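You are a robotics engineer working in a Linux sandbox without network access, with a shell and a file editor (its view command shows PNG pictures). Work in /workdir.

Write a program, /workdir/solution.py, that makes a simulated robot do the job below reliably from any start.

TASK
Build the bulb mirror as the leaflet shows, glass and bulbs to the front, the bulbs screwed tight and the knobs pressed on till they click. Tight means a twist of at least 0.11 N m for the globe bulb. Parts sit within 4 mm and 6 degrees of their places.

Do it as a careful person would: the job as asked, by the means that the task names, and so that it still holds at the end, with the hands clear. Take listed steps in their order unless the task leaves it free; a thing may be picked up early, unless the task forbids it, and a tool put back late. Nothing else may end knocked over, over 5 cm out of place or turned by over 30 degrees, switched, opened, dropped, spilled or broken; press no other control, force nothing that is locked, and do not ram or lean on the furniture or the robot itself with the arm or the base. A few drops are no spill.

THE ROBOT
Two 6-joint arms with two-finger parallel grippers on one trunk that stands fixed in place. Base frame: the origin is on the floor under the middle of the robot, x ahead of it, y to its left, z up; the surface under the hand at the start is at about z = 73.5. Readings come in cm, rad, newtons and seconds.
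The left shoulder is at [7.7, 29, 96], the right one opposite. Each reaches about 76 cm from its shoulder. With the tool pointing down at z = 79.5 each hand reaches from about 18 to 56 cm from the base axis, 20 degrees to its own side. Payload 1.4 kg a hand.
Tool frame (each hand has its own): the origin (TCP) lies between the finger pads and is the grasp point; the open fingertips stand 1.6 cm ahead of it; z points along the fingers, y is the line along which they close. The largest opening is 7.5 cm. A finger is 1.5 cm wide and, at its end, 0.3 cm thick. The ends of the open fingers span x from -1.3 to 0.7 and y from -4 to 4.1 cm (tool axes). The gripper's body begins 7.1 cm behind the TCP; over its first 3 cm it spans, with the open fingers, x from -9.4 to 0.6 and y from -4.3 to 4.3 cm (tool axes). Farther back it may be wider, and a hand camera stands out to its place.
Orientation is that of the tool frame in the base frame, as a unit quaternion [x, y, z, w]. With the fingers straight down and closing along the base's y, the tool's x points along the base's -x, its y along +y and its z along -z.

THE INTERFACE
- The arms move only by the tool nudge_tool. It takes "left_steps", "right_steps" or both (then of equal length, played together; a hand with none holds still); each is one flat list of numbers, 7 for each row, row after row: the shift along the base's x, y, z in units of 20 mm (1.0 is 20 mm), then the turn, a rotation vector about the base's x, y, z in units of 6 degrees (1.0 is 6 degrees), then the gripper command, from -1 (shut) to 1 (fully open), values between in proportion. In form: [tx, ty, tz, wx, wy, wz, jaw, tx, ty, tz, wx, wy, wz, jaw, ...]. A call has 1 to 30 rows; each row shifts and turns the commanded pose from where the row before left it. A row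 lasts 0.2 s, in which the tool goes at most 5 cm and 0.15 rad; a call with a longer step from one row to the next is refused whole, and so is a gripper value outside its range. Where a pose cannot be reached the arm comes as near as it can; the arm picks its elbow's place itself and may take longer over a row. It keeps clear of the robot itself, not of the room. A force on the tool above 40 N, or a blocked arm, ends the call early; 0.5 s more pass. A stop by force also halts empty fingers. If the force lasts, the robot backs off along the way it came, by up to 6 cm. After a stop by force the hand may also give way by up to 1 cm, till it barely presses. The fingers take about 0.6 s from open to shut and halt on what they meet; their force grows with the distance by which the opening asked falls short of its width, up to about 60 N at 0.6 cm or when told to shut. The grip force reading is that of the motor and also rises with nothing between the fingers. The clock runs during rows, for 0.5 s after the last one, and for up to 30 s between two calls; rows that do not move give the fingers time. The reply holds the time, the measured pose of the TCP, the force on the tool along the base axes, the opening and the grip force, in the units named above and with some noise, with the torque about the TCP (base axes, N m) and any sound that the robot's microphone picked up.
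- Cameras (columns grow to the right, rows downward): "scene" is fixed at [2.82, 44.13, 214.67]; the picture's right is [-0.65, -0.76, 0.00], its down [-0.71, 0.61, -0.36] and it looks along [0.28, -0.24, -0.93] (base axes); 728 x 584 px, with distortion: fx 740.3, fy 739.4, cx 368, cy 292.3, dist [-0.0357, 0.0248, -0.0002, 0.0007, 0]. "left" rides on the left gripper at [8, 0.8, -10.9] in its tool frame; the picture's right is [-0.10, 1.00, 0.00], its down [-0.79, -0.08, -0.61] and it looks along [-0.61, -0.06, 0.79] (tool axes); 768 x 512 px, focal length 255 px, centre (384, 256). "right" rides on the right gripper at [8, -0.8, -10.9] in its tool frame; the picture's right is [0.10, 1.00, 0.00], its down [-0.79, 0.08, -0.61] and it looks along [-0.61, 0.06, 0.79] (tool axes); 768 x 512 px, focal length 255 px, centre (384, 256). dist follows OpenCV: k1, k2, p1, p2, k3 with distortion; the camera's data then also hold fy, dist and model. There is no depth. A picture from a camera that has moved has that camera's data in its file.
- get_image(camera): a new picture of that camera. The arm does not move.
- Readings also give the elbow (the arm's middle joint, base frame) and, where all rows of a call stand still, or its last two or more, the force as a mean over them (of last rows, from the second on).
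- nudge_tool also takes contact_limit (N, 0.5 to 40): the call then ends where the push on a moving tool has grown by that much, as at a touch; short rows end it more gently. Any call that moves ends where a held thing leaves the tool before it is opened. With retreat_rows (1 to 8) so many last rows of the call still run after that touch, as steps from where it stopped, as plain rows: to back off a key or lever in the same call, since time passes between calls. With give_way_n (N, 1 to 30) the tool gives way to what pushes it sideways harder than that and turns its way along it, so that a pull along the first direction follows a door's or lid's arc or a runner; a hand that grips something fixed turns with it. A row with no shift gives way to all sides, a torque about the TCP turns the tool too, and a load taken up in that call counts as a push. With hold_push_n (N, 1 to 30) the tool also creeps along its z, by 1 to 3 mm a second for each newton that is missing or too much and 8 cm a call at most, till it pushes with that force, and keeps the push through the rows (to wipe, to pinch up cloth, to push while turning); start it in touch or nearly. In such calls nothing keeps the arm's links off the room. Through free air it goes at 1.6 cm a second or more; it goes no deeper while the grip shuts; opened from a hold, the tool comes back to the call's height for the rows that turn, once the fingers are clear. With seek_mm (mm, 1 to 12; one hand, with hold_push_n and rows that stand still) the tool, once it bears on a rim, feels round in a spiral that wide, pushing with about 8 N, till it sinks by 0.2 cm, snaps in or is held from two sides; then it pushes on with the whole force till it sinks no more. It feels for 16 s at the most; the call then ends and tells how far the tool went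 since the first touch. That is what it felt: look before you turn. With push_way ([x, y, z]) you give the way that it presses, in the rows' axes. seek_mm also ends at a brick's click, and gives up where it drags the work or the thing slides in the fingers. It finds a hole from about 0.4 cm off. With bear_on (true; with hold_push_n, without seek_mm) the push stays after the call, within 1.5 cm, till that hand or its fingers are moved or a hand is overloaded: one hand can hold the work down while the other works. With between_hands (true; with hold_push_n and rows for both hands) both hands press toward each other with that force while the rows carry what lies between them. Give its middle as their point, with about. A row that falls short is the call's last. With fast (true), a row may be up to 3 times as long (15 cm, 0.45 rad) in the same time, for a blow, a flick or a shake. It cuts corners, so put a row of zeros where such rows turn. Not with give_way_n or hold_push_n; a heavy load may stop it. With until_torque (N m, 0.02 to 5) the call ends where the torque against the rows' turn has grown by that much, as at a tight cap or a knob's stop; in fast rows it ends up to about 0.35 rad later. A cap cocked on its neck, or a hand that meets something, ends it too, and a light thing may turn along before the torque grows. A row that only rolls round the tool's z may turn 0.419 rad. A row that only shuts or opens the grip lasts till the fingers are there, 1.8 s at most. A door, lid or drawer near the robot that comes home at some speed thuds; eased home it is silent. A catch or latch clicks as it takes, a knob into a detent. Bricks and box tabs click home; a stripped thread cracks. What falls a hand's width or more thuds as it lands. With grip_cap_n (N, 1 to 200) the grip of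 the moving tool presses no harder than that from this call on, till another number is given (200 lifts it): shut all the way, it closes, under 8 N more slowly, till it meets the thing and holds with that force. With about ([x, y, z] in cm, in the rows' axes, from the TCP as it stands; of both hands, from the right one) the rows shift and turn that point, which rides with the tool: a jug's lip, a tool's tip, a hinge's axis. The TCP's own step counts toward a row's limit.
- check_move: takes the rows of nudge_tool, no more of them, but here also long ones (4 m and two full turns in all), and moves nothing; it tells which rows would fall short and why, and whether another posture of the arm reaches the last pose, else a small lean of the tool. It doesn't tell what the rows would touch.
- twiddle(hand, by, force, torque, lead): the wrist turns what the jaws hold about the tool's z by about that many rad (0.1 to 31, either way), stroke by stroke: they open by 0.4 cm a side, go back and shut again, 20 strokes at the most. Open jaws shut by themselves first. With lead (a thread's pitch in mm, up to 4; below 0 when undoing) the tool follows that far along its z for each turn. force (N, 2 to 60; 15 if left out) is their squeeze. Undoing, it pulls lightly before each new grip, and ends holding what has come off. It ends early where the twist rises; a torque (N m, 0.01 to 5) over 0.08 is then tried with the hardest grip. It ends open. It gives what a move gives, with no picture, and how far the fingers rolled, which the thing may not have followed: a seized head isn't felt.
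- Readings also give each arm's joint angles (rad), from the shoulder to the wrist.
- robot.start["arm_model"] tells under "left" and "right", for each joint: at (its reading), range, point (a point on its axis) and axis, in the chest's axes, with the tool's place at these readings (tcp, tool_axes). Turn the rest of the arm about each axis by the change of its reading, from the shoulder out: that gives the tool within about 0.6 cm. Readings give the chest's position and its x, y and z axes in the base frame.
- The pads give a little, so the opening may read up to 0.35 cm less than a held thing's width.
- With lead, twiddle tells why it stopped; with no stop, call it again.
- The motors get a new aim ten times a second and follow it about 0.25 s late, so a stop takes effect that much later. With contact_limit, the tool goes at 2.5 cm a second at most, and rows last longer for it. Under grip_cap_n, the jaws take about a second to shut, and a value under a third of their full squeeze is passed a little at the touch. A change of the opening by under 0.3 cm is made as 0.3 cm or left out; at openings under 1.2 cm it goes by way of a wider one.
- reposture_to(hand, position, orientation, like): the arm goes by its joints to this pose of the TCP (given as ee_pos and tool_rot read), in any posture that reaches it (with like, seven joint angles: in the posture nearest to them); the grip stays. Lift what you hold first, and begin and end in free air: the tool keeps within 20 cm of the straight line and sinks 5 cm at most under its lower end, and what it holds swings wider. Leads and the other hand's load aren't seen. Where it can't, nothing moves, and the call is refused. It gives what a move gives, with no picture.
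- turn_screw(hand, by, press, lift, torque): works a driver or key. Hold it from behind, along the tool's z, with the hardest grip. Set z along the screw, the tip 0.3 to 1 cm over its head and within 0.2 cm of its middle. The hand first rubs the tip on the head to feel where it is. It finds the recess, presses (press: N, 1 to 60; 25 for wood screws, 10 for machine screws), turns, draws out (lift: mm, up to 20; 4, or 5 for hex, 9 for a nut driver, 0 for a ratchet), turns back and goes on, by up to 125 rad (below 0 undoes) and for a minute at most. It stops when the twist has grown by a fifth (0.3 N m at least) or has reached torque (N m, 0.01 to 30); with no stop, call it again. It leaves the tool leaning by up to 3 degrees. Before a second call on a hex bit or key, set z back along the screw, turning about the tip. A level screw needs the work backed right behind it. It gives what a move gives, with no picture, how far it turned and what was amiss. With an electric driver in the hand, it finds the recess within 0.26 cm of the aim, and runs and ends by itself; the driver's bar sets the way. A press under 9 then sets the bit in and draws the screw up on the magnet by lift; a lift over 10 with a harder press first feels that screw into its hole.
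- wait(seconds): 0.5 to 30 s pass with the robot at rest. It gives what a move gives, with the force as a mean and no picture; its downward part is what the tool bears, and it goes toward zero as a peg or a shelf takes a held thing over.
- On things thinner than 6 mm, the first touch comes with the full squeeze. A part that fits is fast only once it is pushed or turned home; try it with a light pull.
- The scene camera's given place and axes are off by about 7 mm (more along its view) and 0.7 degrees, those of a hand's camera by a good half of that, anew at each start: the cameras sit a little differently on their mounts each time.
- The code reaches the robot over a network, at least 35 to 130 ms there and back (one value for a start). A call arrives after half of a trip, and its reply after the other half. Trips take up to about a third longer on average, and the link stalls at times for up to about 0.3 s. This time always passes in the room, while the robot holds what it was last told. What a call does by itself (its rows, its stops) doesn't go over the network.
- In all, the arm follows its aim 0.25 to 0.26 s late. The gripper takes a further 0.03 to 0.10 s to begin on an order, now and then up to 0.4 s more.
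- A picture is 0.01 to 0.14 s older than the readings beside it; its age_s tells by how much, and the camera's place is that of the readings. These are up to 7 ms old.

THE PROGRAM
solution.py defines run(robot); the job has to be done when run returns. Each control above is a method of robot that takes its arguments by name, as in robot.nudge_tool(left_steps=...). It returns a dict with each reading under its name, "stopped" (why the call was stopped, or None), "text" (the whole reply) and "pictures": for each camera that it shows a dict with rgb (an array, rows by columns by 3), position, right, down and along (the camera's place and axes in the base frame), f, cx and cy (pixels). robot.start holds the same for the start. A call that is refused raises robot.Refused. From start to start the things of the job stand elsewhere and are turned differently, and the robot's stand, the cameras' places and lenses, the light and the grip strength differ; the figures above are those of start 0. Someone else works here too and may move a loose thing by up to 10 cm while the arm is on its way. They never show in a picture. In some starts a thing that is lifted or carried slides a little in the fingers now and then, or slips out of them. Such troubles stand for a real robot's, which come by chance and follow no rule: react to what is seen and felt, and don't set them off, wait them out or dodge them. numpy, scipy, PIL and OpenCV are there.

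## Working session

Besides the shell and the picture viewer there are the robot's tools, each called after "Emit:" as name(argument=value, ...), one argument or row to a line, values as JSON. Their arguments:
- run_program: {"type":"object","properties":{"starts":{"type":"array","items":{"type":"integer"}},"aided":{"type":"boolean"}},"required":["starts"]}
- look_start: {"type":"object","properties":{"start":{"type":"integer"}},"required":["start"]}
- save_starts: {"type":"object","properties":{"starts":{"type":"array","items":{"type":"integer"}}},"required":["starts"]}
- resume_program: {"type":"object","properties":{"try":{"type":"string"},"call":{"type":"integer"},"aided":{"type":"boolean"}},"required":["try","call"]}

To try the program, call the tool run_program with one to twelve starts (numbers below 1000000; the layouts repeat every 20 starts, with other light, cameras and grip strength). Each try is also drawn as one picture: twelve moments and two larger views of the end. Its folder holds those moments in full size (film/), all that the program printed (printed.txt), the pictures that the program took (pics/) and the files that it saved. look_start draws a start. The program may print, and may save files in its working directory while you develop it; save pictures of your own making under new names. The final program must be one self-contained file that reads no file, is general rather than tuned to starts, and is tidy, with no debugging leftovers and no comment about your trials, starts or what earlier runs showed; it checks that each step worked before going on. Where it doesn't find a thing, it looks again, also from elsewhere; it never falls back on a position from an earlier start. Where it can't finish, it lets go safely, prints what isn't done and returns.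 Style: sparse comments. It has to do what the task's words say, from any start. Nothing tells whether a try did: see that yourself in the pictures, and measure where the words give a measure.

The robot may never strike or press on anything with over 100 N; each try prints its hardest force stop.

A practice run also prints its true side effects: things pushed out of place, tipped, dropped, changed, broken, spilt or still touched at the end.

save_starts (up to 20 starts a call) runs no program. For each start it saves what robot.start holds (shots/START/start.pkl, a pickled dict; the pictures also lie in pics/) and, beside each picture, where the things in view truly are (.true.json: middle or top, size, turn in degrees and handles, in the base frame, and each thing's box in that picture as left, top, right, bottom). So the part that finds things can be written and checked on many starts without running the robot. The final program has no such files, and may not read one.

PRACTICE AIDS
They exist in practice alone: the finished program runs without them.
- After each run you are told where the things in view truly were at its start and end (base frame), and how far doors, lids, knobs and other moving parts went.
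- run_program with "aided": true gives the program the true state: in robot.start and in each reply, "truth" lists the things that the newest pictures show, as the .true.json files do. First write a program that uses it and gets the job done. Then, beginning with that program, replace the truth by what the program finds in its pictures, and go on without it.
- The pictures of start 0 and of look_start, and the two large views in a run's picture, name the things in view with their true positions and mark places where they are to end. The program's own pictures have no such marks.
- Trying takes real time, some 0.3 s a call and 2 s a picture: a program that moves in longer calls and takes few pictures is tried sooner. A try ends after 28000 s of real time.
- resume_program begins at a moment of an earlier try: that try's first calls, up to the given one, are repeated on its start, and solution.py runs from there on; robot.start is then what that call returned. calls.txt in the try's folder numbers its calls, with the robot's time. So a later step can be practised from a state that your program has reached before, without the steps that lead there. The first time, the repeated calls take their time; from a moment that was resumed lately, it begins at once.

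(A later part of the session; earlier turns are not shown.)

```bash
cd /workdir && cat src/i_hands.py
```

```text
# ---------------------------------------------------------------- looking, picking and moving things

class Lost(Failed):
    """A thing is not where it was believed to be."""

    def __init__(self, thing, dropped=False):
        super().__init__(f'the {thing.kind} ' + ('has slipped from the fingers' if dropped else 'is not where it was'))
        self.thing, self.dropped = thing, dropped


GRIP = {'post': 55, 'rail': 55, 'pane': 55, 'bulb': 20, 'knob': 55, 'finial': 25}
RATTLE = {'bulb': (spread((0.05, 0.05, 0.1), (8, 8, 0)), PIVOT), 'pane': (spread((0.25, 0.05, 0.03), (1.8, 0, 0.3)), EYE)}


def rattled(thing, share=1.0):
    """How a part may have shifted in its holder."""
    sigma, pivot = RATTLE[thing.kind]
    return thing, share * sigma, thing.local @ pivot


def side_pose(arm):
    return tool((27, 42 * arm.side, 104), 20 * arm.side, 15)


def centred(local, thing):
    """A part's pose in the hand once the pads have squared it up."""
    axes = local[:3, :3]
    k = abs(axes[1]).argmax()
    if thing.kind not in SMALL:
        twist = np.cross(axes[:, k] * np.sign(axes[1, k]), Y)
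    else:
        twist = np.zeros(3) if thing.kind == 'bulb' else np.cross(axes[:, 2], unit(axes[:, 2] * (1, 0, 1)))
    local = exp6(np.r_[0, 0, 0, twist]) @ local
    return move(-Y * apply(local, centre_of(thing))[1]) @ local


class Hands(Planner):
    """Skills of the two hands."""

    yielding = False

    def note(self, *words):
        pass

    def send(self, arm, path, **options):
        through = super().send(arm, path, **options)
        for hand in self.belief.arms:
            thing = self.held(hand)
            if thing and hand.gap < max(HANDLING[thing.kind].widths.min() - 0.7, 0.08):
                self.belief.put(thing, None, thing.pose(), spread(0.1, 1))
                raise Lost(thing, dropped=True)
        idle = self.other(arm)
        if self.crowded() and not self.held(idle) and not self.yielding:
            self.yielding = True
            try:
                with suppress(Blocked):
                    self.go(idle, side_pose(idle))
            finally:
                self.yielding = False
        return through

    def sighted(self, view, thing, shifts=()):
        """Whether a thing shows in a picture, if need be after allowing for shifts (what, how much, about where)."""
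        found = view.matches.get(thing)
        for shift in shifts:
            if found is None or found.good:
                break
            before = self.belief.P.copy()
            self.belief.loosen(*shift)
            found = self.belief.match(view, thing)
            if found and found.good and found.score > 0.5:
                self.belief.update(*found.measurement)
                view.matches.update(self.belief.observe(view))
            else:
                self.belief.P = before
            found = view.matches.get(thing)
        return bool(found and found.good)

    def mirror_seen(self, share=0.0):
        """Whether the newest picture shows more than a share of the mirror, perhaps a little off its place."""
        shifts = [(self.base, spread((k, k, 0.02), (0.1, 0.1, 4 * k))) for k in (0.3, 1.1)]
        matches = self.view.matches
        parts = [t for t in self.mirror() if t in matches and t.kind in ('base', 'post', 'rail')]

        def agreed():
            return sum(matches[t].size * (matches[t].good - share) for t in parts) > 0

        return agreed() or any(not matches[t].good and self.sighted(self.view, t, shifts) and agreed() for t in parts)

    def spot(self, arm, thing):
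        """Looks at a thing that lies on the table or is held."""
        view = self.look(arm)
        if thing is self.base:
            return self.mirror_seen(0.5)
        if isinstance(thing.parent, Arm):
            shifts = [(thing, spread((k, 0.02, k), (1, 8 * k, 1)), EYE) for k in (0.25, 0.7)]
        else:
            movers = [t for t in (thing.parent, thing) if t and not self.sighted(view, t)]
            shifts = [(t, spread((k, k, 0.03), (0.2, 0.2, 4 * k))) for k in (0.4, 1.2) for t in movers]
            if thing.kind in RATTLE and thing.parent:
                shifts = [rattled(thing, 1.5)] + shifts
        return self.sighted(view, thing, shifts)

    def sweep_boxes(self, arm, sweep):
        load = self.held(arm)
        return np.vstack([arm.boxes(q, 1) for q in sweep] + [load.boxes(arm.pose(q) @ load.local) for q in sweep if load])

    def watch(self, arm, points, sweep=(), near=(13, 28), rate=lambda sight: 0):
        """Brings the arm's camera to bear on points, clear of the other arm's coming poses (joint readings)."""
        boxes = np.vstack([self.obstacles(arm)] + ([self.sweep_boxes(self.other(arm), sweep)] if len(sweep) else []))
        for count in (4000, 24000):
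            q, seen, eye = vantages(self, arm, points, boxes, self.obstacles(arm, sight=True), near, count)
            if not seen.any():
                continue
            sight = eye - points.mean(0)
            score = 3 * seen / seen.max() - norm(sight) / 12 - abs(q - arm.q).max(1) / 4 + rate(unit(sight))
            for k in np.argsort(-score)[:3]:
                with suppress(Blocked):
                    self.go(arm, q[k])
                    return True
        return False

    def park(self, arm):
        """Takes an arm out to its side; where the other one has it hemmed in, that one goes first."""
        try:
            self.go(arm, side_pose(arm))
        except Blocked:
            for hand in (self.other(arm), arm):
                self.go(hand, side_pose(hand))

    def make_way(self, arm, sweep):
        """Takes an idle arm out of the space that the other one is about to use."""
        if self.clearance(arm, arm.q, self.sweep_boxes(self.other(arm), sweep))[0] < 2.5 and not self.held(arm):
            self.park(arm)

    def travel(self, arm, T):
        """Moves a hand through free space, with the idle one out of its way."""
        if not joint_room(arm.solve(T)) > 1.5:
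            raise Blocked(f'a place lies out of the {arm.name} arm\'s reach')
        self.make_way(self.other(arm), subdivide(arm.q, arm.solve(T), 15 * DEG)[1:])
        try:
            self.go(arm, T)
        except Blocked:
            if self.held(self.other(arm)):
                raise
            self.park(self.other(arm))
            self.go(arm, T)

    def close_in(self, arm, thing, grasp, opening):
        """Brings the open fingers round a thing, looking on the way."""
        def aim(back=0.0):
            return pick_pose(thing) @ grasp @ move(0, 0, np.negative(back))

        def room():
            boxes = self.obstacles(arm, self.group(thing), other_arm=False)
            return self.clearance(arm, arm.solve(aim([0, 2])), boxes).min()

        self.grip(arm, opening)
        planned = min(room(), 0)
        self.travel(arm, aim(4))
        rest = arm.force
        for back in (4, 2.4):
            expected = aim()
            if not self.spot(arm, thing) and back == 4:
                raise Lost(thing)
            change = norm(difference(aim(), expected) * (1, 1, 1, 6, 6, 6))
            if change > 0.6 and room() < planned - 0.15:
                raise Failed(f'the {thing.kind} has been moved')
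            if change > 0.6:
                (self.travel if change > 1.5 and back == 4 else self.step)(arm, aim(back))
            self.reach_in(arm, thing, aim(2.4 * (back == 4)), rest)
        if norm(difference(aim(), arm.pose())[:3]) > 0.15:
            self.reach_in(arm, thing, aim(), rest)

    def reach_in(self, arm, thing, T, rest):
        """A step toward a thing, taken back where the fingers come down on something."""
        self.step(arm, T)
        self.note('reach', thing.kind, arm.force - rest)
        if self.reply['stopped'] or norm(arm.force - rest) > 10:
            arm.anchor()
            self.line(arm, arm.pose() @ move(0, 0, -3.5))
            for near in self.loose(*HANDLING):
                if norm(apply(near.pose(), centre_of(near)) - T[:3, 3]) < 12:
                    self.belief.loosen(near, spread((0.4, 0.4, 0.03), (0.2, 0.2, 3)))
            raise Lost(thing)

    def clasp(self, arm, thing, width):
        """Shuts the fingers on a part."""
        if not max(width - 0.5, 0.08) < self.grip(arm, 0, grip_cap_n=GRIP[thing.kind]) < width + 0.35:
            self.let_go(arm, max(width, arm.gap))
            raise Lost(thing)
        local = centred(inv(arm.pose()) @ pick_pose(thing), thing)
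        self.belief.put(thing, arm, local, spread((0.12, 0.04, 0.12), (0.6, 2, 0.6)), EYE)

    def seize(self, arm, thing, index):
        how = HANDLING[thing.kind]
        grasp, width, spare = how.grasps[index], how.widths[index], spare_for(thing)
        boxes = self.obstacles(arm, [thing], other_arm=False)
        cramped = self.clearance(arm, arm.solve(pick_pose(thing) @ grasp), boxes, width + spare)[0] < 0
        self.close_in(arm, thing, grasp, width + (0.9 if cramped and not in_slot(thing) else spare))
        self.note('grasp', arm, thing, pick_pose(thing) @ grasp)
        self.clasp(arm, thing, width)

    def pick(self, arm, thing, index):
        for alike in self.loose(thing.kind) * (thing.kind in RATTLE):
            self.belief.loosen(*rattled(alike))
        self.belief.respin(thing, HANDLING[thing.kind].twins[rate_picks(self, arm, thing)[:, index].argmax()])
        holder = move(thing.local[:3, 3]) if in_slot(thing) else inv(self.bulb_tray.pose()) @ thing.pose()
        self.seize(arm, thing, index)
        thing.origin = self.bulb_tray.pose() @ holder if thing.kind in RATTLE else thing.pose()
        arm.anchor()
        self.line(arm, move(Z * LIFT) @ arm.pose(), 0.8)
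        self.spot(arm, thing)

    def let_go(self, arm, width, back=3.5):
        self.grip(arm, width + 0.9)
        arm.anchor()
        self.line(arm, arm.pose() @ move(0, 0, -back), 1.0)
        self.step_clear(arm, 0.7)

    def step_clear(self, arm, berth):
        """Draws an empty hand up or back until nothing is near it or between its fingers."""
        up, back = np.array([(0, 0), (0, 1.5), (1.5, 0), (0, 3), (3, 0), (2, 2), (0, 5), (5, 0), (4, 4), (8, 2)]).T
        ends = move(up[:, None] * Z) @ arm.pose() @ move(0, 0, -back)
        q, boxes = arm.solve(ends), self.obstacles(arm)
        free = np.minimum(self.clearance(arm, q, boxes, 0), self.clearance(arm, q, boxes))
        passing = self.clearance(arm, (q + arm.q) / 2, boxes)
        best = np.where(passing >= min(passing[0], 1) - 0.1, np.minimum(free, berth), -9).argmax()
        if free[best] > free[0] + 0.2:
            arm.anchor()
            self.line(arm, ends[best])

    def hand_over(self, arm, thing, merit):
        """The other hand fetches a part and passes it to this one; gives this hand's grasp."""
        how, giver = HANDLING[thing.kind], self.other(arm)
        i, j, meeting = self.plan_handover(thing, arm, merit, rate_picks(self, giver, thing).max(0) - how.costs)
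        self.pick(giver, thing, i)
        self.travel(giver, meeting @ inv(thing.local))
        self.spot(giver, thing)
        self.seize(arm, thing, j)
        self.let_go(giver, how.widths[i], 4)
        self.spot(arm, thing)
        return j

    def put_down(self, arm, thing, pose):
        """Lowers a part until it stands, and lets go."""
        self.travel(arm, move(Z * 2.5) @ pose @ inv(thing.local))
        self.spot(arm, thing)
        self.step(arm, move(Z * 0.9) @ pose @ inv(thing.local))
        arm.brace()
        rest = arm.force[2]
        for height in np.arange(0.5, -0.9, -0.3):
            self.step(arm, move(Z * height) @ pose @ inv(thing.local))
            if arm.force[2] - rest > 2.5:
                break
        self.relax(arm)
        self.belief.put(thing, None, move(*thing.pose()[:2, 3], pose[2, 3]) @ frame(pose[:3, :3], np.zeros(3)),
                        spread((0.4, 0.4, 0.05), (0.3, 0.3, 2)))
        self.let_go(arm, arm.gap + 0.2)

    def relay(self, arm, thing, merit=None, avoid=()):
        carries = rate_picks(self, arm, thing).max(0) - HANDLING[thing.kind].costs
        index, pose = self.plan_relay(thing, arm, carries, merit, avoid)
        self.pick(arm, thing, index)
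        self.put_down(arm, thing, pose)

    def fetch(self, arm, thing, merit):
        """Gets a part into a grasp of merit; gives that grasp's index."""
        for _ in range(3):
            ease = rate_picks(self, arm, thing).max(0)
            score = merit + np.where(ease > 0, ease / 2, -20)
            if score.max() > (max(merit.max() - 0.5, -2) if thing.kind in SMALL else -2):
                break
            if thing.kind not in SMALL:
                return self.hand_over(arm, thing, merit)
            try:
                self.relay(arm, thing, merit)
            except NoPlan:
                break
        if score.max() < -2:
            raise NoPlan(f'the {thing.kind} cannot be gripped as it has to be')
        self.pick(arm, thing, score.argmax())
        return score.argmax()

    def look_over(self, arm, thing, near=(16, 28)):
        """Takes a good look at a thing from somewhere else."""
        probes = thing.shape.probes
        points = apply(thing.pose(), probes[:: len(probes) // 20 + 1, :3])
        self.watch(arm, np.vstack([points + Z * (0.3 + probes[0, 3]), around(move(points.mean(0)), 2.5, [1.5])]),
                   near=near, rate=lambda u: u[:, 2] + 0.3 * self.belief.rng.normal(size=len(u)))
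        return self.spot(arm, thing)

    def haul(self, arm, thing, way):
        """Slides what the hand grips along the table, making up for the arm's give; tells whether the grip held."""
        arm.brace()
        hold, rest, width = inv(thing.pose()) @ arm.pose(), arm.force[2], arm.gap
        for poses in np.array_split(way, len(way) // 5 + 1) + [way[-1:]] * 4:
            left = difference(way[-1], thing.pose())
            if norm(left[:2]) < 0.35 and abs(left[5]) < 1.5 * DEG or norm(arm.force) > 24:
                break
            lift = move(Z * np.clip((arm.force[2] - rest + 1) / 25, -0.15, 0.3))
            arm.anchor()
            moved = self.trace(arm, lift @ poses @ inv(level(thing.pose())) @ arm.pose(), 1.2)
            self.note('haul', left, arm.force, arm.torque, arm.gap)
            if arm.gap < width / 2:
                return False
            thing.local = level(arm.pose() @ inv(hold))
            if not moved:
                break
        self.relax(arm)
        thing.local = level(arm.pose() @ inv(hold))
        return True

    def unsettle(self, arm, thing, shift, degrees):
        """Takes the base or a tray to be only about where the hand has slid it."""
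        self.belief.put(thing, None, thing.local, spread((0, 0, 0.05), 0.2))
        self.belief.loosen(thing, spread((shift, shift, 0), (0, 0, degrees)), move(arm.pose()[:3, 3]))

    def drag(self, thing, way):
        """Slides the bare base or a tray along the table, as far along the way as one grip allows."""
        handles, width = (wall_handles(), WALL) if thing is self.base else (rim_handles(), RIM)
        arm, handle, count = self.choose_handle(thing, way, *handles, width + 1.2)
        if count < min(4, len(way)):
            raise NoPlan(f'no hand can move the {thing.kind}')
        self.note('drag', arm.name, count, len(way))
        self.make_way(self.other(arm), arm.solve(way[:count:4] @ handle))
        self.close_in(arm, thing, handle, width + 1.3)
        if not max(width - 0.55, 0.05) < self.grip(arm, 0, grip_cap_n=55) < width + 0.45:
            self.let_go(arm, width + 0.3)
            raise Lost(thing)
        doubt = 1 if self.haul(arm, thing, way[1:count]) else 3
        self.unsettle(arm, thing, 0.5 * doubt, 4 * doubt)
        self.let_go(arm, width + 0.3, 4)
        if not self.spot(arm, thing) and not self.look_over(arm, thing, (22, 32)):
            raise Lost(thing)

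    def shove(self, k, length):
        """Pushes the base, with what stands on it, low down with the shut fingertips."""
        arm, handle, count = self.rate_push(level(self.base.pose()), k, length)
        self.note('shove', arm.name, PUSH_PLACES[k][:2, 3], k % 3, count)
        self.make_way(self.other(arm), arm.solve(self.base.pose() @ PUSH_ARCS[k, :count + 1:3] @ handle))
        self.close_in(arm, self.base, handle, 0)
        way = level(self.base.pose()) @ PUSH_ARCS[k, :count + 1]
        poses, tip = way @ PUSH_PLACES[k] @ move(0.2, 0, 0) @ inv(PUSH_PLACES[k] @ STANDOFF) @ handle, (-0.3, 0, 1.6)
        arm.brace()
        rest, force = arm.force[2], 6.5 * (way[0] @ PUSH_PLACES[k])[:3, 0]
        made = -1
        for _ in range(count // 3 + 4):
            part = poses[made + 1:made + 5]
            ramp = np.minimum(np.arange(len(part)) / 2 + 0.5, 1)[:, None]
            arm.anchor()
            moved = self.trace(arm, part, 1.0, ramp * arm.flex(force, tip), contact_limit=18)
            force = Z * 0.8 * (arm.force[2] - rest)
            made = norm((apply(poses, tip) - apply(arm.pose(), tip))[:, :2]).argmin()
            self.note('push', made, apply(arm.pose(), tip)[2] - TABLE, arm.force)
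            if not moved or made == count or norm(arm.force) > 21:
                break
        self.base.local = way[made]
        self.note('guess', planar(self.base.local) * (1, 1, 3.5))
        self.unsettle(arm, self.base, 0.4 + 0.02 * made, 1.5 + 0.25 * made)
        self.relax(arm)
        off = move(-(self.base.local @ PUSH_PLACES[k])[:3, 0]) @ arm.pose()
        self.trace(arm, np.concatenate([between(arm.pose(), off), between(off, off @ move(0, 0, -3.5))]))
        self.look(arm)
        if not self.look_over(arm, self.base, (22, 32)):
            raise Lost(self.base)
        self.note('truly', planar(self.base.local) * (1, 1, 3.5))

    def miss(self, thing, goal):
        """How far a held part's leading points lie beside their way home, and how far above home."""
        keys = HANDLING[thing.kind].keys
        offsets = apply(inv(goal) @ thing.pose(), keys) - keys
        return norm(offsets[:, :2]).max(), offsets[:, 2].mean()

    def carry_to(self, arm, thing, T, **options):
        tip = apply(thing.local, HANDLING[thing.kind].keys.mean(0))
        return self.step(arm, T @ inv(thing.local), tip, 0.25 if thing.kind in ('pane', 'rail') else 0.6, **options)

    def press(self, arm, thing, goal, viewer):
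        """Feeds a part home, wriggling it where it catches."""
        stroke, axis = HANDLING[thing.kind].stroke, goal[:3, 2]
        rest, wriggles, deep, self.sounds = arm.force, 0, False, []
        arm.brace()
        for _ in range(40):
            height = self.miss(thing, goal)[1]
            stride = 0.35 if height > stroke - 0.9 else np.clip(height - 0.5, 0.3, 2.5)
            moved = self.carry_to(arm, thing, goal @ move(0, 0, height - stride))
            (aside, left), push = self.miss(thing, goal), min(arm.force @ axis + 1, (arm.force - rest) @ axis)
            self.note('press', arm, thing, goal, push)
            if self.heard('snap', 'click') or not moved or left < -1.0:
                return
            if push > 4.5 or push > 1.2 and height - left < 0.3 * stride:
                if thing.kind == 'knob' and left < 0.6:
                    if aside < 0.85:
                        self.bear_down(arm, thing, axis, rest, 31)
                    return
                if deep and left < 0.3:
                    return
                self.wriggle(arm, thing, goal)
                self.note('wriggled', arm, thing, goal)
                wriggles, deep = wriggles + 1, left < 0.3
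                if deep and self.miss(thing, goal)[1] < max(left, 0) + 0.2 or wriggles > 4:
                    return
                if thing.kind == 'pane':
                    self.belief.loosen(thing, spread((0.1, 0.01, 0.1), (0.2, 2, 0.2)), EYE)
                    for eye in dict.fromkeys((arm, viewer)):
                        self.spot(eye, thing)

    def wriggle(self, arm, thing, goal):
        """Bears straight on a part, where it stands highest, and stirs its leading points one after the other."""
        keys = apply(thing.local, HANDLING[thing.kind].keys)
        middle, heights = keys.mean(0), apply(inv(goal) @ arm.pose(), keys)[:, 2]
        bearing = arm.flex(-5 * goal[:3, 2], middle + (keys[heights.argmax()] - middle) * min(np.ptp(heights), 0.6))
        stirs = [arm.flex((goal @ rz(60 * k))[:3, 0] * min(0.5 + 0.4 * k, 3, 30 / norm(keys[0])),
                          0.3 * middle + 0.7 * keys[k // 7 % len(keys)]) for k in range(14)]
        arm.anchor()
        upright = arm.solve(goal @ move(0, 0, self.miss(thing, goal)[1]) @ inv(thing.local))
        self.send(arm, upright + arm.strain() + bearing + np.vstack([np.zeros((2, 6)), stirs, np.zeros((2, 6))]))
        arm.anchor()
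        self.follow(arm, subdivide(arm.q, arm.q + 0.8 * arm.strain())[1:], 1.0)
        arm.brace()

    def bear_down(self, arm, thing, axis, rest, limit):
        """Builds up a straight push on a part until it clicks."""
        start = thing.pose()[:3, 3]
        for _ in range(12):
            force = arm.force - rest
            change = 0.7 * (force - axis * (force @ axis)) - axis * min(6, limit + 1 - force @ axis)
            arm.anchor()
            moved = self.follow(arm, subdivide(arm.q, arm.q + arm.flex(change, thing.local[:3, 3]))[1:], 0.7, rest=2)
            self.note('bear', (thing.pose()[:3, 3] - start).round(2), arm.force - rest)
            if self.heard('snap', 'click') or not moved or (arm.force - rest) @ axis > limit:
                break
```

```bash
cd /workdir && cat src/j_fit.py
```

```text
# ---------------------------------------------------------------- fitting parts

ROCKING = 1.3


def stroke_of(ease):
    """The turn of a bulb at which its strokes begin and their span in degrees, off the joints' limits if possible."""
    for least, enough in ((1.45, 9), (1.2, 7), (0, 0)):
        length, end = longest_run(ease > least)
        if length >= enough:
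            return end - max(length - 11, 0) // 2, 15 * min(length - 1, 10)


class Fitter(Hands):
    """Puts held parts into their seats."""

    def jostle(self, tipped=0.0):
        """Allows for the mirror having shifted a little under the hand, and for its frame rocking by some degrees."""
        parts, lean = [t for t in self.mirror() if t is not self.base], spread(0, (tipped, 0, 0))
        self.belief.loosen(self.base, spread((0.08, 0.08, 0), (0, 0, 0.4)))
        self.belief.loosen(self.base, lean / 4, self.base.local @ move(0, 6, 0))
        self.belief.loosen_together([t for t in parts if t.kind != 'knob'], lean, move(0, POCKET_Y, 2))
        for thing in parts:
            self.belief.loosen(thing, spread((0.02, 0.02, 0.01), 0.1))

    def orient(self, arm, seat, thing):
        """Picks the best of the alike ways for a held part to sit; gives the degrees that a bulb can then be turned."""
        ease = self.rate_seat(arm, seat, grasp=inv(thing.local))[:, 0]
        if ease.max() < 0:
            ease = self.rate_seat(arm, seat)[:, norm((seat.how.grasps - inv(thing.local)).reshape(-1, 16)).argmin()]
        start, span = stroke_of(ease) if thing.kind == 'bulb' else (ease.argmax(), 0)
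        if ease.max() < 0 or thing.kind == 'bulb' and span < 45:
            raise NoPlan(f'the {thing.kind} cannot be fitted as it is held')
        self.belief.respin(thing, inv(seat.how.twins[start]))
        return span

    def cap_seen(self, bulb):
        """Whether the newest picture shows the neck and cap of a bulb where they are believed to be."""
        found = self.belief.match(self.view, bulb, -1.7)
        self.note('cap', found and round(found.score, 2), found and round(found.surprise, 1), bulb.local[:3, 2] / DEG)
        return bool(found and found.score > 0.38 and found.surprise < 3)

    def show(self, arm, bulb):
        """Rolls a bulb before the other hand's camera, to see how it leans in the fingers."""
        viewer, rng, count = self.other(arm), self.belief.rng, 700
        poses = tool(rng.uniform((26, -10, 92), (42, 14, 108), (count, 3)), -arm.side * rng.uniform(10, 70, count),
                     rng.uniform(20, 80, count), rng.uniform(-180, 180, count))
        q = arm.solve(poses[:, None] @ bulb.local @ rz([-55, 0, 55]) @ inv(bulb.local))
        q = q[joint_room(q).min(1) > 10]
        free = self.clearance(arm, q, self.obstacles(arm, other_arm=False), load=(bulb, bulb.local))
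        q = q[free.reshape(-1, 3).min(1) > 3.5]
        for rolls in q[np.argsort(abs(q[:, 0] - arm.q).max(1) + rng.normal(0, 0.15, len(q)))[:4]]:
            self.travel(arm, arm.pose(rolls[0]))
            T = bulb.pose()
            if not self.watch(viewer, around(T, 2, (-5, -2.5)), rolls, (11, 17), lambda u: -4 * abs(u @ T[:3, 2] + 0.15)):
                continue
            self.belief.loosen(bulb, spread(0.06, (8, 8, 8)), EYE)
            shown = []
            for roll in rolls:
                if shown:
                    self.go(arm, roll)
                shown.append(self.spot(viewer, bulb) and self.cap_seen(bulb))
            if shown[-1] and sum(shown) > 1:
                return
        raise Failed('the cap of a bulb cannot be seen')

    def line_up(self, arm, seat, thing):
        """Holds a part just clear of its seat and squares it up in the pictures of both hands; gives the onlooker."""
        how, viewer = seat.how, self.other(arm)
        host = seat.hosts[0].thing if seat.hosts else self.base
        slipped = spread((0.06, 0.01, 0.06), (0.2, 1, 0.2))

        def at(height):
            return self.seat_pose(seat) @ move(0, 0, how.stroke + height)

        self.travel(arm, at(2.0) @ inv(thing.local))
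        self.belief.loosen(thing, slipped, EYE)
        self.spot(arm, thing)
        seen = self.mirror_seen()
        sweep = arm.solve(at(np.linspace(-how.stroke, 2, 4)) @ inv(thing.local))
        sweep = [*sweep, arm.solve(at(-how.stroke) @ inv(thing.local) @ move(0, 0, -4))]
        if thing.kind == 'bulb':
            sweep += list(arm.solve(at(0) @ rz(-np.arange(30, 151, 30)) @ inv(thing.local)))
        sweep = [q for q in sweep if joint_room(q) > 0]
        keys = how.keys if thing.kind in ('pane', 'rail') else how.keys.mean(0)[None]
        self.carry_to(arm, thing, at(1.2))
        for key in keys[np.argsort(-norm(apply(at(0), keys) - viewer.shoulder[:3, 3]))]:
            R = at(0)[:3, :3]
            doubt = R.T @ self.belief.doubt(thing, host, apply(at(0), key)) @ R
            weak = R[:, :2] @ np.linalg.eigh(doubt[:2, :2])[1][:, 1]
            slope = 0.5 if thing.kind in ('post', 'pane') else 0.15
            points = around(at(0) @ move(key), 1.5 if thing.kind == 'bulb' else 2.2, (0.2, 1.6))
            watching = any(self.watch(viewer, points, sweep, near,
                                      lambda u: -2.5 * abs(u @ R[:, 2] - slope) - 1.5 * abs(u @ weak))
                           for near in ((13, 28), (26, 38)))
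            if watching:
                self.spot(viewer, thing)
                seen = self.mirror_seen() or seen
            self.note('seen', arm, thing, self.seat_pose(seat))
        if not seen:
            raise Lost(self.base)
        if not watching:
            self.make_way(viewer, sweep)
            self.travel(arm, at(2.0) @ inv(thing.local))
        self.carry_to(arm, thing, at(0.7))
        self.look(arm)
        if watching:
            self.spot(viewer, thing)
        for _ in range(4):
            self.carry_to(arm, thing, at(0.3))
            self.note('near', arm, thing, self.seat_pose(seat))
            if self.miss(thing, self.seat_pose(seat))[0] < (0.13 if thing.kind in SMALL else 0.1):
                break
        return viewer if watching else arm

    def swing(self, arm, hub, degrees, feed=0.0, **options):
        """Turns the hand about a hub's z, following the thread; gives the degrees made."""
        arm.anchor()
        before, a = arm.pose(), np.linspace(0, degrees, int(abs(degrees) / 2) + 2)[1:]
        advance = move(0, 0, a / 360 * PITCH - feed * np.minimum(abs(a) / 15, 1))
        self.trace(arm, hub @ rz(a) @ advance @ inv(hub) @ before, **options)
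        return abs(difference(arm.pose(), before)[3:] @ hub[:3, 2]) / DEG

    def hub(self, seat, bulb):
        return frame(self.seat_pose(seat)[:3, :3], bulb.pose()[:3, 3])

    def set_back(self, seat):
        """How far the play of the posts in the base has let a socket go back."""
        return np.mean([post.thing.local[1, 2] for post in self.seats[:2]]) * (seat.local[2, 3] - 1.5)

    def look_again(self, arm, viewer):
        self.jostle(ROCKING)
        for eye in dict.fromkeys((arm, viewer)):
            self.look(eye)

    def plumb(self, arm, seat):
        """Stands the frame upright by the bulb in the hand."""
        shift, base = self.set_back(seat) - 0.07, self.base.pose()
        if abs(shift) > 0.2:
            undo = move(0, POCKET_Y, 1.5) @ rx(shift / (seat.local[2, 3] - 1.5) / DEG) @ move(0, -POCKET_Y, -1.5)
            goal, rest = move(-base[:3, 1] * shift) @ arm.pose(), arm.force
            for _ in range(4):
                self.step(arm, goal)
                left = np.sign(shift) * (arm.pose() - goal)[:3, 3] @ base[:3, 1]
                self.note('plumb', round(shift, 2), round(left, 2), round((arm.force - rest) @ base[:3, 1], 1))
                if left < 0.12 or abs((arm.force - rest) @ base[:3, 1]) > 6:
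                    break
            for thing in self.mirror():
                if thing.kind not in ('base', 'knob'):
                    thing.local = undo @ thing.local

    def feed(self, arm, bulb, goal, floor):
        """Moves a bulb into its socket until it resists; gives the heights and pushes on the way."""
        rest, felt = arm.force, []
        arm.brace()
        for _ in range(12):
            height = self.miss(bulb, goal)[1]
            moved = self.carry_to(arm, bulb, goal @ move(0, 0, max(height - 0.35, floor - 0.1)))
            felt.append((self.miss(bulb, goal)[1], (arm.force - rest) @ goal[:3, 2]))
            self.note('press', arm, bulb, goal, felt[-1][1])
            if not moved or felt[-1][0] < floor or felt[-1][1] > 2.8:
                break
        return felt

    def start_thread(self, arm, seat, bulb, viewer, span):
        """Feeds a bulb up to the thread and gives it a first stroke; gives its degrees and whether all went well."""
        start, goal, rest = TURNS * PITCH, self.seat_pose(seat), arm.force
        floor = start - 0.5 + min(self.set_back(seat), 0)
        felt = self.feed(arm, bulb, goal, floor)
        if felt[-1][0] > start + 0.22 or sum(height > start + 0.22 and push > 2.2 for height, push in felt) > 1:
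            self.relax(arm)
            return 0, False
        hub, angle = self.hub(seat, bulb), 0
        for degrees in (25, span - 25):
            slack = (arm.force - rest) @ hub[:3, 2] < 2.5 and self.miss(bulb, goal)[1] > floor + 0.25
            angle += self.swing(arm, hub, -degrees, 0.25 * slack, speed=2.5, until_torque=0.3)
            self.note('first', arm, bulb, goal, angle, slack)
            if self.reply['stopped']:
                break
        if angle < 40:
            return angle, False
        arm.anchor()
        self.line(arm, move(hub[:3, 2] * np.clip(arm.force @ hub[:3, 2] / 12, 0, 0.35)) @ arm.pose())
        self.belief.loosen(bulb, spread((0.08, 0.02, 0.08), (2.5, 2.5, 0)), bulb.local)
        self.look_again(arm, viewer)
        self.note('started', arm, bulb, self.seat_pose(seat))
        aside, height = self.miss(bulb, self.seat_pose(seat))
        return angle, aside < 0.6 and height < start + 0.1

    def unscrew(self, arm, seat, bulb, degrees):
        """Turns a bulb back and tells whether it then comes out under a light pull."""
        hub = self.hub(seat, bulb)
        self.swing(arm, hub, degrees + 10, speed=2.5)
        arm.anchor()
        start = arm.pose()
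        self.line(arm, move(hub[:3, 2] * 1.4) @ start, 0.5, rest=2)
        self.note('pulled', arm.force @ hub[:3, :3])
        if arm.force @ hub[:3, 2] > -4.5:
            return True
        self.line(arm, start, 0.5)
        self.swing(arm, hub, -degrees - 10, speed=2.5, until_torque=0.3)
        return False

    def has_caught(self, arm, seat, bulb, viewer):
        """Whether a bulb that has just been let go stays straight."""
        self.jostle(ROCKING)
        self.belief.loosen(bulb, spread((0, 0, 0.15), (5, 5, 0)), bulb.local @ PIVOT)
        seen = [self.sighted(self.look(eye), bulb) for eye in dict.fromkeys((arm, viewer))]
        sag = norm(apply(inv(self.seat_pose(seat)), bulb.pose()[:3, 3])[:2])
        self.note('released', arm, bulb, self.seat_pose(seat), sag * 10)
        return any(seen) and sag < 0.3

    def screw_in(self, arm, seat, bulb, viewer, span):
        """Starts a bulb in its thread and tightens it; gives False, holding it, if it never caught."""
        angle, started = self.start_thread(arm, seat, bulb, viewer, span)
        if not started and (not angle or self.unscrew(arm, seat, bulb, angle)):
            return False
        self.plumb(arm, seat)
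        grasp, seat.turned = frame(inv(bulb.local)[:3, :3], np.zeros(3)), angle
        for sure in (False, True):
            self.fix(seat, bulb, (TURNS - angle / 360) * PITCH)
            self.grip(arm, 2 * BULB_RADIUS + 1.0)
            if sure or self.has_caught(arm, seat, bulb, viewer):
                break
            self.step(arm, frame(arm.pose()[:3, :3], bulb.pose()[:3, 3]))
            self.clasp(arm, bulb, 2 * BULB_RADIUS)
            seat.thing = None
            if self.unscrew(arm, seat, bulb, angle):
                return False
        self.tighten(arm, seat, viewer, grasp, span)
        return True

    def swing_back(self, arm, seat, grasp, careful):
        """Rolls the open fingers back round a bulb, up to a stroke's start; gives the degrees that they fall short."""
        bulb, hub = seat.thing, self.hub(seat, seat.thing)
        now = heading((inv(hub) @ arm.pose() @ inv(grasp))[:3, 0])
        angles = np.linspace(now, 0, int(abs(now) / 2) + 3)[1:]
        free = joint_room(arm.solve(hub @ rz(angles) @ grasp)) > 1.5
        angles = angles[free.argmax():][:max(leading(free[free.argmax():]), 1)]
        arm.anchor()
        self.trace(arm, hub @ rz(angles) @ grasp, 3.6)
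        if careful or norm(arm.force) > 4:
            self.sighted(self.look(arm), bulb, [(bulb, spread(0.15, 0.2))])
        goal = self.hub(seat, bulb) @ rz(angles[-1]) @ grasp
        if norm(difference(goal, arm.pose())[:3]) > 0.17:
            self.step(arm, goal)
        return -angles[-1]

    def tighten(self, arm, seat, viewer, grasp, span):
        """Turns a bulb, from open fingers, until its twist has stopped several strokes running."""
        bulb, stops = seat.thing, 0
        for stroke in range(26):
            reach = span - self.swing_back(arm, seat, grasp, stroke < 2)
            if reach < 25:
                raise NoPlan('the hand has no room to turn a bulb')
            squeeze = GRIP['bulb'] + (12 if seat.turned > 270 * TURNS else 0)
            if abs(self.grip(arm, 0, grip_cap_n=squeeze) - 2 * BULB_RADIUS) > 0.6:
                raise Lost(bulb)
            hub, feed = self.hub(seat, bulb), 0.2 * (stroke == 0 or seat.turned > 420 * TURNS)
            angle = self.swing(arm, hub, -reach, feed, speed=1.5 if stops else 3.2, until_torque=0.2 + 0.04 * stops)
            self.note('stroke', stroke, round(angle), round(seat.turned + angle), not self.reply['stopped'], arm.force @ hub[:3, :3], arm.gap)
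            bulb.local = bulb.local @ move(0, 0, -min(angle, max(360 * TURNS - seat.turned, 0)) / 360 * PITCH)
            seat.turned += angle
            stops = 0 if not self.reply['stopped'] else stops + 1 if angle < 45 else 1
            if stops >= (2 if seat.turned > 320 * TURNS else 4):
                self.look_again(arm, viewer)
                return self.plumb(arm, seat)
            self.grip(arm, 2 * BULB_RADIUS + 1.0)
        raise Failed('a bulb does not get tight')

    def resume(self, seat):
        """Takes hold of a bulb again that was left part of the way in, and tightens it."""
        options = [(arm, grasp, *stroke_of(ease)) for arm in self.free_arms()
                   for grasp, ease in zip(seat.how.grasps, self.rate_seat(arm, seat).T)]
        arm, grasp, start, span = max(options, key=lambda option: option[3] - 90 * abs(option[1][0, 2]))
        if span < 45:
            return False
        bulb, grasp = seat.thing, seat.how.twins[start] @ grasp
        self.close_in(arm, bulb, inv(bulb.pose()) @ self.hub(seat, bulb) @ grasp, 2 * BULB_RADIUS + 1.2)
        self.tighten(arm, seat, arm, grasp, span)
        self.leave(arm, seat, arm)
        return True

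    def fix(self, seat, thing, height=0.0):
        home = inv(self.base.pose()) @ self.seat_pose(seat) @ move(0, 0, height)
        self.belief.put(thing, self.base, home, spread((0.04, 0.04, 0.15), (0.6, 0.6, 0.5)), home)
        seat.thing = thing

    def insert(self, arm, seat, thing, viewer, span):
        """Slides or screws a lined-up part home; tells whether it got there."""
        if thing.kind == 'bulb':
            return self.screw_in(arm, seat, thing, viewer, span)
        self.press(arm, thing, self.seat_pose(seat), viewer)
        self.relax(arm)
        if thing.kind == 'knob':
            home = self.heard('snap', 'click')
        else:
            self.belief.loosen(thing, spread((0.15, 0.02, 0.15), (0.6, 2, 0.6)), EYE)
            self.jostle()
            self.spot(viewer, thing)
            home = self.miss(thing, self.seat_pose(seat))[1] < 0.4
        self.note('pressed', arm, thing, self.seat_pose(seat))
        if home:
            self.fix(seat, thing)
        return home

    def withdraw(self, arm, seat, thing):
        goal = self.seat_pose(seat)
        arm.anchor()
        self.line(arm, move(goal[:3, 2] * (seat.how.stroke + 2 - self.miss(thing, goal)[1])) @ arm.pose(), 0.8)
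        self.belief.loosen(thing, spread((0.1, 0.02, 0.1), (1, 3, 1)), EYE)
        self.jostle(ROCKING * (thing.kind == 'bulb'))
        self.spot(arm, thing)

    def fit(self, arm, seat, thing):
        """Puts a held part into its seat."""
        for _ in range(4):
            if thing.kind == 'bulb':
                self.show(arm, thing)
            span = self.orient(arm, seat, thing)
            viewer = self.line_up(arm, seat, thing)
            self.note('lined up')
            if self.insert(arm, seat, thing, viewer, span):
                break
            self.withdraw(arm, seat, thing)
        else:
            raise Failed(f'the {thing.kind} does not go in')
        self.leave(arm, seat, viewer)

    def leave(self, arm, seat, viewer):
        """Lets go of a fitted part and sees that it stays."""
        thing, seat.done = seat.thing, True
        self.let_go(arm, arm.gap + 0.1 + 0.2 * (thing.kind == 'bulb'))
        self.jostle(ROCKING * (thing.kind == 'bulb'))
        if not any(self.in_seat(self.look(eye), seat) for eye in dict.fromkeys((arm, viewer))):
            raise Lost(thing)
        self.note('left', arm, thing, self.base.pose() @ seat.local, 10 * self.set_back(seat) if thing.kind == 'bulb' else 0)

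    def in_seat(self, view, seat):
        thing = seat.thing
        seen = self.sighted(view, thing, [(thing, spread((0.1, 0.1, 0.5), 1), thing.local)])
        aside, height = min(self.miss(thing, T) for T in (self.seat_pose(seat), self.base.pose() @ seat.local))
        return seen and aside < 0.45 and height < (0.9 if thing.kind == 'bulb' else 0.45)
```

```bash
cd /workdir && cat src/k_build.py src/l_run.py
```

```text
# ---------------------------------------------------------------- the job

OVERVIEWS = [(29, 36, 103, 5, 12, 0), (30, 12, 102, -25, 12, 0), (34, 24, 103, -10, 24, 0), (38, 14, 98, -25, 6, -45),
             (33, 46, 98, 20, 5, -30), (26, 28, 99, 0, 5, 0), (36, 40, 102, 10, 24, 20)]


class Builder(Fitter):
    """Works through the leaflet."""

    def __init__(self, robot):
        super().__init__(robot)
        self.served, self.bumps = [], 0

    def overview(self):
        """Finds the trays and the base from high above."""
        large = [self.bulb_tray, self.base, self.frame_tray]
        self.hazards = [fixed_box((17, -100, 0), (150, 100, TABLE + 17.5)), fixed_box((55, -100, 0), (150, 100, 140))]
        for arm in self.belief.arms:
            self.look_at_fingers(View(arm, self.robot.start['pictures'][arm.name]['rgb']))
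            self.park(arm)
        for k, (x, y, z, yaw, pitch, roll) in enumerate(OVERVIEWS):
            for arm in self.belief.arms:
                with suppress(Blocked):
                    self.travel(arm, tool((x, y * arm.side + 4, z), yaw * arm.side, pitch, roll * arm.side))
                view = self.picture(arm)
                self.look_at_fingers(view)
                self.belief.observe(view)
                for thing in large:
                    if not thing.known and self.find(view, thing) and thing is self.bulb_tray:
                        self.unpack(view)
                self.note('overview', view)
            self.belief.soften(0.15)
            if k and all(thing.known for thing in large):
                self.hazards = []
                return
        raise Failed(f'the {next(thing.kind for thing in large if not thing.known)} is nowhere to be seen')

    def unpack(self, view):
        """The bulbs and the pane come in holders on their tray."""
        if norm(self.frame_tray.pose()[:3, 3] - self.bulb_tray.pose()[:3, 3]) < 24:
            self.frame_tray.known = False
        self.belief.put(self.belief.add('pane'), self.bulb_tray, PANE_SLOT, spread((0.25, 0.1, 0.05), (0.7, 0.2, 0.3)))
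        for nest in NESTS:
            bulb = self.belief.add('bulb')
            self.belief.put(bulb, self.bulb_tray, nest, spread(0.08, (1.5, 1.5, 0)), nest @ PIVOT)
        self.belief.observe(view, self.group(self.bulb_tray))

    def survey(self):
        """Finds all parts. The arms keep to the strip of table that the trays take up."""
        self.overview()
        (x, right, _), left = self.bulb_tray.pose()[:3, 3], self.frame_tray.pose()[1, 3]
        self.front_edge, self.middle = x - 17, (left + right) / 2
        self.area = np.array([(x - 18, right - 24), (x + 20, left + 22)])
        self.room = np.array([TABLE_BOX, fixed_box((0, -100, 0), (30, 100, 30), move(x + 20.5, 0, TABLE) @ ry(30)),
                              fixed_box((x + 28, -100, 105), (150, 100, 140))])
        for tray, kinds, spot in ((self.frame_tray, ('rail', 'post', 'post'), (0, 0, 0)),
                                  (self.frame_tray, ('finial', 'finial'), (6, -10, 0)),
                                  (self.bulb_tray, ('knob', 'knob'), (0, -9, 0))):
            wanted = [self.belief.add(kind) for kind in kinds]
            for thing in wanted:
                thing.origin = tray.pose() @ move(spot)
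            self.seek(wanted, wanted[0].origin[:3, 3], 30, looks=18)
        for arm in self.belief.arms:
            self.look_over(arm, self.base, (22, 32))

    def seek(self, wanted, near, radius, height=6, looks=12):
        """Searches the table for things, outward from a place and from ever new viewpoints."""
        cells = np.stack(grid(*[np.arange(a + 2, b, 3) for a, b in self.area.T], [TABLE + 3.5]), 1)
        reach = 8 if wanted[0].kind in SMALL else 13 if wanted[0].kind in HANDLING else 20
        likely = np.exp(-norm(cells[:, :2] - near[:2]) / 10)
        need = likely.copy()
        self.hazards = [fixed_box((-radius, -radius, 0), (radius, radius, height), move(*near[:2], TABLE))]
        try:
            for k in range(looks):
                target = cells[need.argmax()] if reach < 15 else near + self.belief.rng.normal(0, (3, 3, 0))
                arm = min(self.free_arms(), key=lambda a: norm(a.shoulder[:3, 3] - target) + self.belief.rng.normal(0, 4))
                self.watch(arm, cells[norm(cells - target) < reach], near=(14 + reach, 22 + reach), rate=lambda u: 2 * u[:, 2])
                view = self.look(arm)
                uv, depth = project(arm.camera(), cells)
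                need[(sample(view.mask, uv) == 0) & (depth > 0) & (depth < 35)] *= 0.3
                if all(thing.known or self.find(self.view, thing) and self.confirm(arm, thing) for thing in wanted):
                    return True
                need[norm(cells - target) < 5] *= 0.5
                need += 0.05 * likely * (k % 3 == 2)
            return False
        finally:
            self.hazards = []

    def confirm(self, arm, thing):
        """Finds a small part once more from close above, where it can't be mistaken."""
        if thing.kind not in SMALL:
            return True
        place, thing.known = thing.pose()[:3, 3], False
        self.watch(arm, around(move(place), 2.5, [1.5]), near=(15, 23), rate=lambda u: 4 * u[:, 2])
        return self.find(self.look(arm), thing, place)

    def back_off(self):
        """Opens the empty hands and draws them out of tight places."""
        for arm in self.free_arms():
            if arm.jaw < -0.9:
                self.grip(arm, arm.gap + 1.2)
            self.step_clear(arm, 2)

    def refind(self, thing, looks):
        """Looks for a thing where it was, then all round that place."""
        place, tall = apply(thing.pose(), centre_of(thing)), thing is self.base and self.seats[0].done
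        arms = sorted(self.free_arms(), key=lambda arm: norm(arm.shoulder[:3, 3] - place))
        near = (16, 28) if thing.kind in HANDLING else (26, 36)
        if thing.known and any(self.look_over(arms[k % len(arms)], thing, near) for k in range(looks)):
            return True
        thing.known, thing.fallen = False, thing.kind in HANDLING
        if thing.kind in PATTERNS and self.seek([thing], place, *(22, 25) if tall else (14, 6 + 2 * thing.fallen)):
            return True
        if thing.kind not in HANDLING:
            thing.known, self.hazards = True, [fixed_box((-22, -22, 0), (22, 22, 25), move(*place[:2], TABLE))]
            raise Hopeless(f'the {thing.kind} cannot be found')
        return False

    def recover(self, thing, dropped):
        """Finds a thing again that was moved or has fallen."""
        seat = next((seat for seat in self.seats if seat.thing is thing), None)
        if dropped:
            thing.known = thing.kind in RATTLE and norm((thing.pose() - thing.origin)[:2, 3]) < 3
        if dropped and thing.known:
            self.belief.put(thing, self.bulb_tray, inv(self.bulb_tray.pose()) @ thing.origin, spread((0.3, 0.1, 0.1), 0.5))
            self.belief.loosen(*rattled(thing))
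        self.back_off()
        if isinstance(thing.parent, Thing):
            self.refind(thing.parent, 1)
        found = self.refind(thing, 1 + bool(seat) + (thing.kind not in PATTERNS))
        if seat and not (found and thing.parent is self.base and self.in_seat(self.view, seat)):
            seat.done, seat.thing = False, None
            if found and thing.parent:
                self.belief.put(thing, None, thing.pose(), spread(0.1, 1))
        if not found:
            raise Failed(f'the {thing.kind} cannot be found')

    def move_tray(self, tray, goal):
        """Slides a tray straight along its length, with all that lies on it."""
        self.homes.setdefault(tray, tray.pose())
        for _ in range(2):
            start = level(tray.pose())
            shift = apply(inv(start), goal[:3, 3])[1]
            if abs(shift) > 1.0:
                self.load_trays()
                self.drag(tray, start @ move(0, np.linspace(0, shift, int(abs(shift) / 0.6) + 2), 0))

    def restore(self, tray):
        self.persist(lambda: self.move_tray(tray, self.homes[tray]), lambda: self.offset(tray) < 2.8, 3)

    def clear_way(self, way, needed):
        """Moves the small parts that the base would run into, or hem in where they are needed."""
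        swept = [self.base.boxes(T) for T in way] + [padded(self.mirror_boxes(way[-1], self.seats[:4]), 1.5)]
        for thing in self.loose('knob', 'finial'):
            hit = room_for(thing.pose(), thing.shape.probes, np.vstack(swept[:-1])) < 0.8
            later = max(rate_picks(self, arm, thing, None, self.mirror(), swept[-1:]).max() for arm in self.belief.arms)
            if hit or later < 0 and thing.kind in needed:
                for arm in sorted(self.free_arms(), key=lambda a: (HANDLING[thing.kind].costs - rate_picks(self, a, thing)).min()):
                    try:
                        self.relay(arm, thing, avoid=swept)
                        break
                    except NoPlan:
                        continue
                else:
                    if hit:
                        raise NoPlan(f'a {thing.kind} lies in the way of the base')

    def relocate(self, seat):
        """Moves the base to where the hands can work on it; a bare base that falls short gets a new plan."""
        for _ in range(3):
            way, served = self.choose_stand([s for s in self.seats[self.seats.index(seat):] if not s.done])
            self.note('stand', way[-1][:2, 3], heading(way[-1][:3, 1]), len(served))
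            if len(way) > 1:
                self.clear_way(way, {seat.kind for seat in served})
                self.slide_base(way[-1])
                seat.misfits = 0
            self.served = served
            if self.seats[0].done or norm(planar(inv(self.base.pose()) @ way[-1])) < 2:
                return

    def slide_base(self, goal):
        for slack in (0.4, 1.3, 1.5, 2.0, 2.6, 2.6):
            if self.seats[0].done:
                push = self.plan_push(goal)
                if push is None:
                    return
                self.shove(*push)
            elif norm(planar(inv(self.base.pose()) @ goal)) > slack:
                rest = self.drag_way(goal, [])
                if rest is None or not self.can_move(rest):
                    return
                self.drag(self.base, rest)

    def fill(self, seat):
        """Does one step of the leaflet, from whatever state the last attempt has left."""
        for arm in self.belief.arms:
            if self.held(arm):
                try:
                    return self.fit(arm, seat, self.held(arm))
                except NoPlan:
                    self.put_back(arm)
                    self.served, seat.misfits = [], seat.misfits + 1
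        if seat.thing:
            return self.resume(seat) or self.relocate(seat)
        if not self.loose(seat.kind):
            thing = next((t for t in self.belief.things if t.kind == seat.kind and not t.known), None)
            if thing is None or thing.kind not in PATTERNS or not self.seek([thing], thing.origin[:3, 3], 14):
                raise Missing(f'a {seat.kind} is missing')
        self.load_trays()
        choice = self.choose_part(seat) if seat in self.served else None
        for _ in range(2):
            if choice is None:
                self.relocate(seat)
                choice = self.choose_part(seat)
        if choice is None:
            raise NoPlan(f'no hand can fit the {seat.kind}')
        thing, arm, merit = choice
        seat.tried.append((thing, arm))
        self.note('seat', self.seats.index(seat), seat.kind, arm.name)
        if pull := self.tray_pull(thing, arm, merit):
            self.move_tray(thing.parent, thing.parent.pose() @ move(0, -pull, 0))
        self.fetch(arm, thing, merit)
        self.note('fetched')
        self.fit(arm, seat, thing)

    def put_back(self, arm):
        """Lays a held part down where it came from, or on a free spot."""
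        thing, rng = self.held(arm), self.belief.rng
        how, poses = HANDLING[thing.kind], [thing.origin @ LEAN if thing.kind == 'pane' else thing.origin]
        if thing.kind not in ('pane', 'bulb'):
            spots = np.c_[rng.uniform(self.area[0] + 4, self.area[1] - 4, (300, 2)), np.zeros(300)]
            spots[:, 2] = self.floor_at(spots)
            poses += list(move(spots) @ rz(rng.uniform(0, 360, 300)) @ PATTERNS[thing.kind][0].rests[0])
        boxes = self.obstacles(arm, other_arm=False)
        free = room_for(move(Z * 0.5) @ np.array(poses), thing.shape.probes, boxes) > 0.3
        poses = (np.array(poses)[free | (np.arange(len(poses)) == 0)][:, None] @ how.twins).reshape(-1, 4, 4)
        T = poses @ inv(thing.local)
        ease = comfort(self, arm, stack(T, move(Z * 2.5) @ T, T @ move(0, 0, -3.5)), boxes, arm.gap + 1.2)
        for pose in poses[ease > 0][:5]:
            with suppress(Blocked):
                return self.put_down(arm, thing, pose)
        raise NoPlan(f'there is no place to put the {thing.kind} down')

    def persist(self, task, done, tries=9):
        """Repeats a task, dealing with what went wrong, until it is done."""
        trouble = None
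        for left in range(tries, -1, -1):
            try:
                if isinstance(trouble, Lost):
                    self.recover(trouble.thing, trouble.dropped)
                elif trouble:
                    self.back_off()
                if left and not done():
                    task()
                if done():
                    return True
                trouble = None
            except Missing as error:
                self.note('trouble', error)
                return False
            except Bumped as error:
                trouble, self.bumps = Lost(self.base), self.bumps + 1
                self.note('trouble', error)
                if self.bumps > 2:
                    raise Hopeless('the arms keep meeting things') from error
            except Failed as error:
                trouble = error
                self.note('trouble', error)
        return done()

    def inspect(self):
        """Looks the finished mirror over; raises Lost for a part that isn't in its place."""
        unseen = [seat for seat in self.seats if seat.done]
        for k in range(6):
            if k > 1 and not unseen:
                return
            arm = self.belief.arms[k % 2]
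            points = [apply(self.seat_pose(s), Z * (1 if s.kind in SMALL else 2)) for s in unseen or self.seats]
            front = -self.base.pose()[:3, 1]
            self.watch(arm, np.array(points) + 2.5 * front, near=(22, 32), rate=lambda u: u @ front)
            view = self.look(arm)
            unseen = [seat for seat in unseen if not self.in_seat(view, seat)]
        if unseen:
            raise Lost(unseen[0].thing)

    def upright(self):
        return abs(self.set_back(self.seats[-1])) < 0.33

    def straighten(self):
        """Stands the finished frame upright where it leans in the play of its posts."""
        if not any(self.resume(seat) for seat in self.seats[:-3:-1]):
            raise NoPlan('no hand can stand the frame upright')

    def build(self):
        self.survey()
        self.note('surveyed')
        self.assemble()

    def assemble(self):
        for _ in range(2):
            for seat in self.seats:
                if not self.persist(lambda: self.fill(seat), lambda: seat.done) and seat.kind not in SMALL:
                    return
                if seat.kind in ('pane', 'rail'):
                    self.restore(self.bulb_tray if seat.kind == 'pane' else self.frame_tray)
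                self.note('done')
            self.persist(self.inspect, lambda: False, 1)
            if all(seat.done for seat in self.seats):
                if not self.persist(self.straighten, self.upright, 2):
                    self.flaws.append('the frame leans')
                return

    def stand_down(self):
        """Puts down what is held and takes the hands clear."""
        for arm in self.belief.arms:
            self.persist(lambda: self.put_back(arm), lambda: not self.held(arm), 2)
        for tray in self.trays:
            self.restore(tray)
        for arm in self.free_arms():
            try:
                self.park(arm)
            except Failed:
                self.back_off()


def run(robot):
    builder = Builder(robot)
    for stage in (builder.build, builder.stand_down):
        try:
            stage()
        except Exception as trouble:
            builder.note('crash', trouble)
            print(f'Stopped: {trouble}.')
    undone = [f'a {seat.kind} is not fitted' for seat in builder.seats if not seat.done] + builder.flaws
    print('Not done: ' + '; '.join(undone) + '.' if undone else 'The mirror is built.')
```

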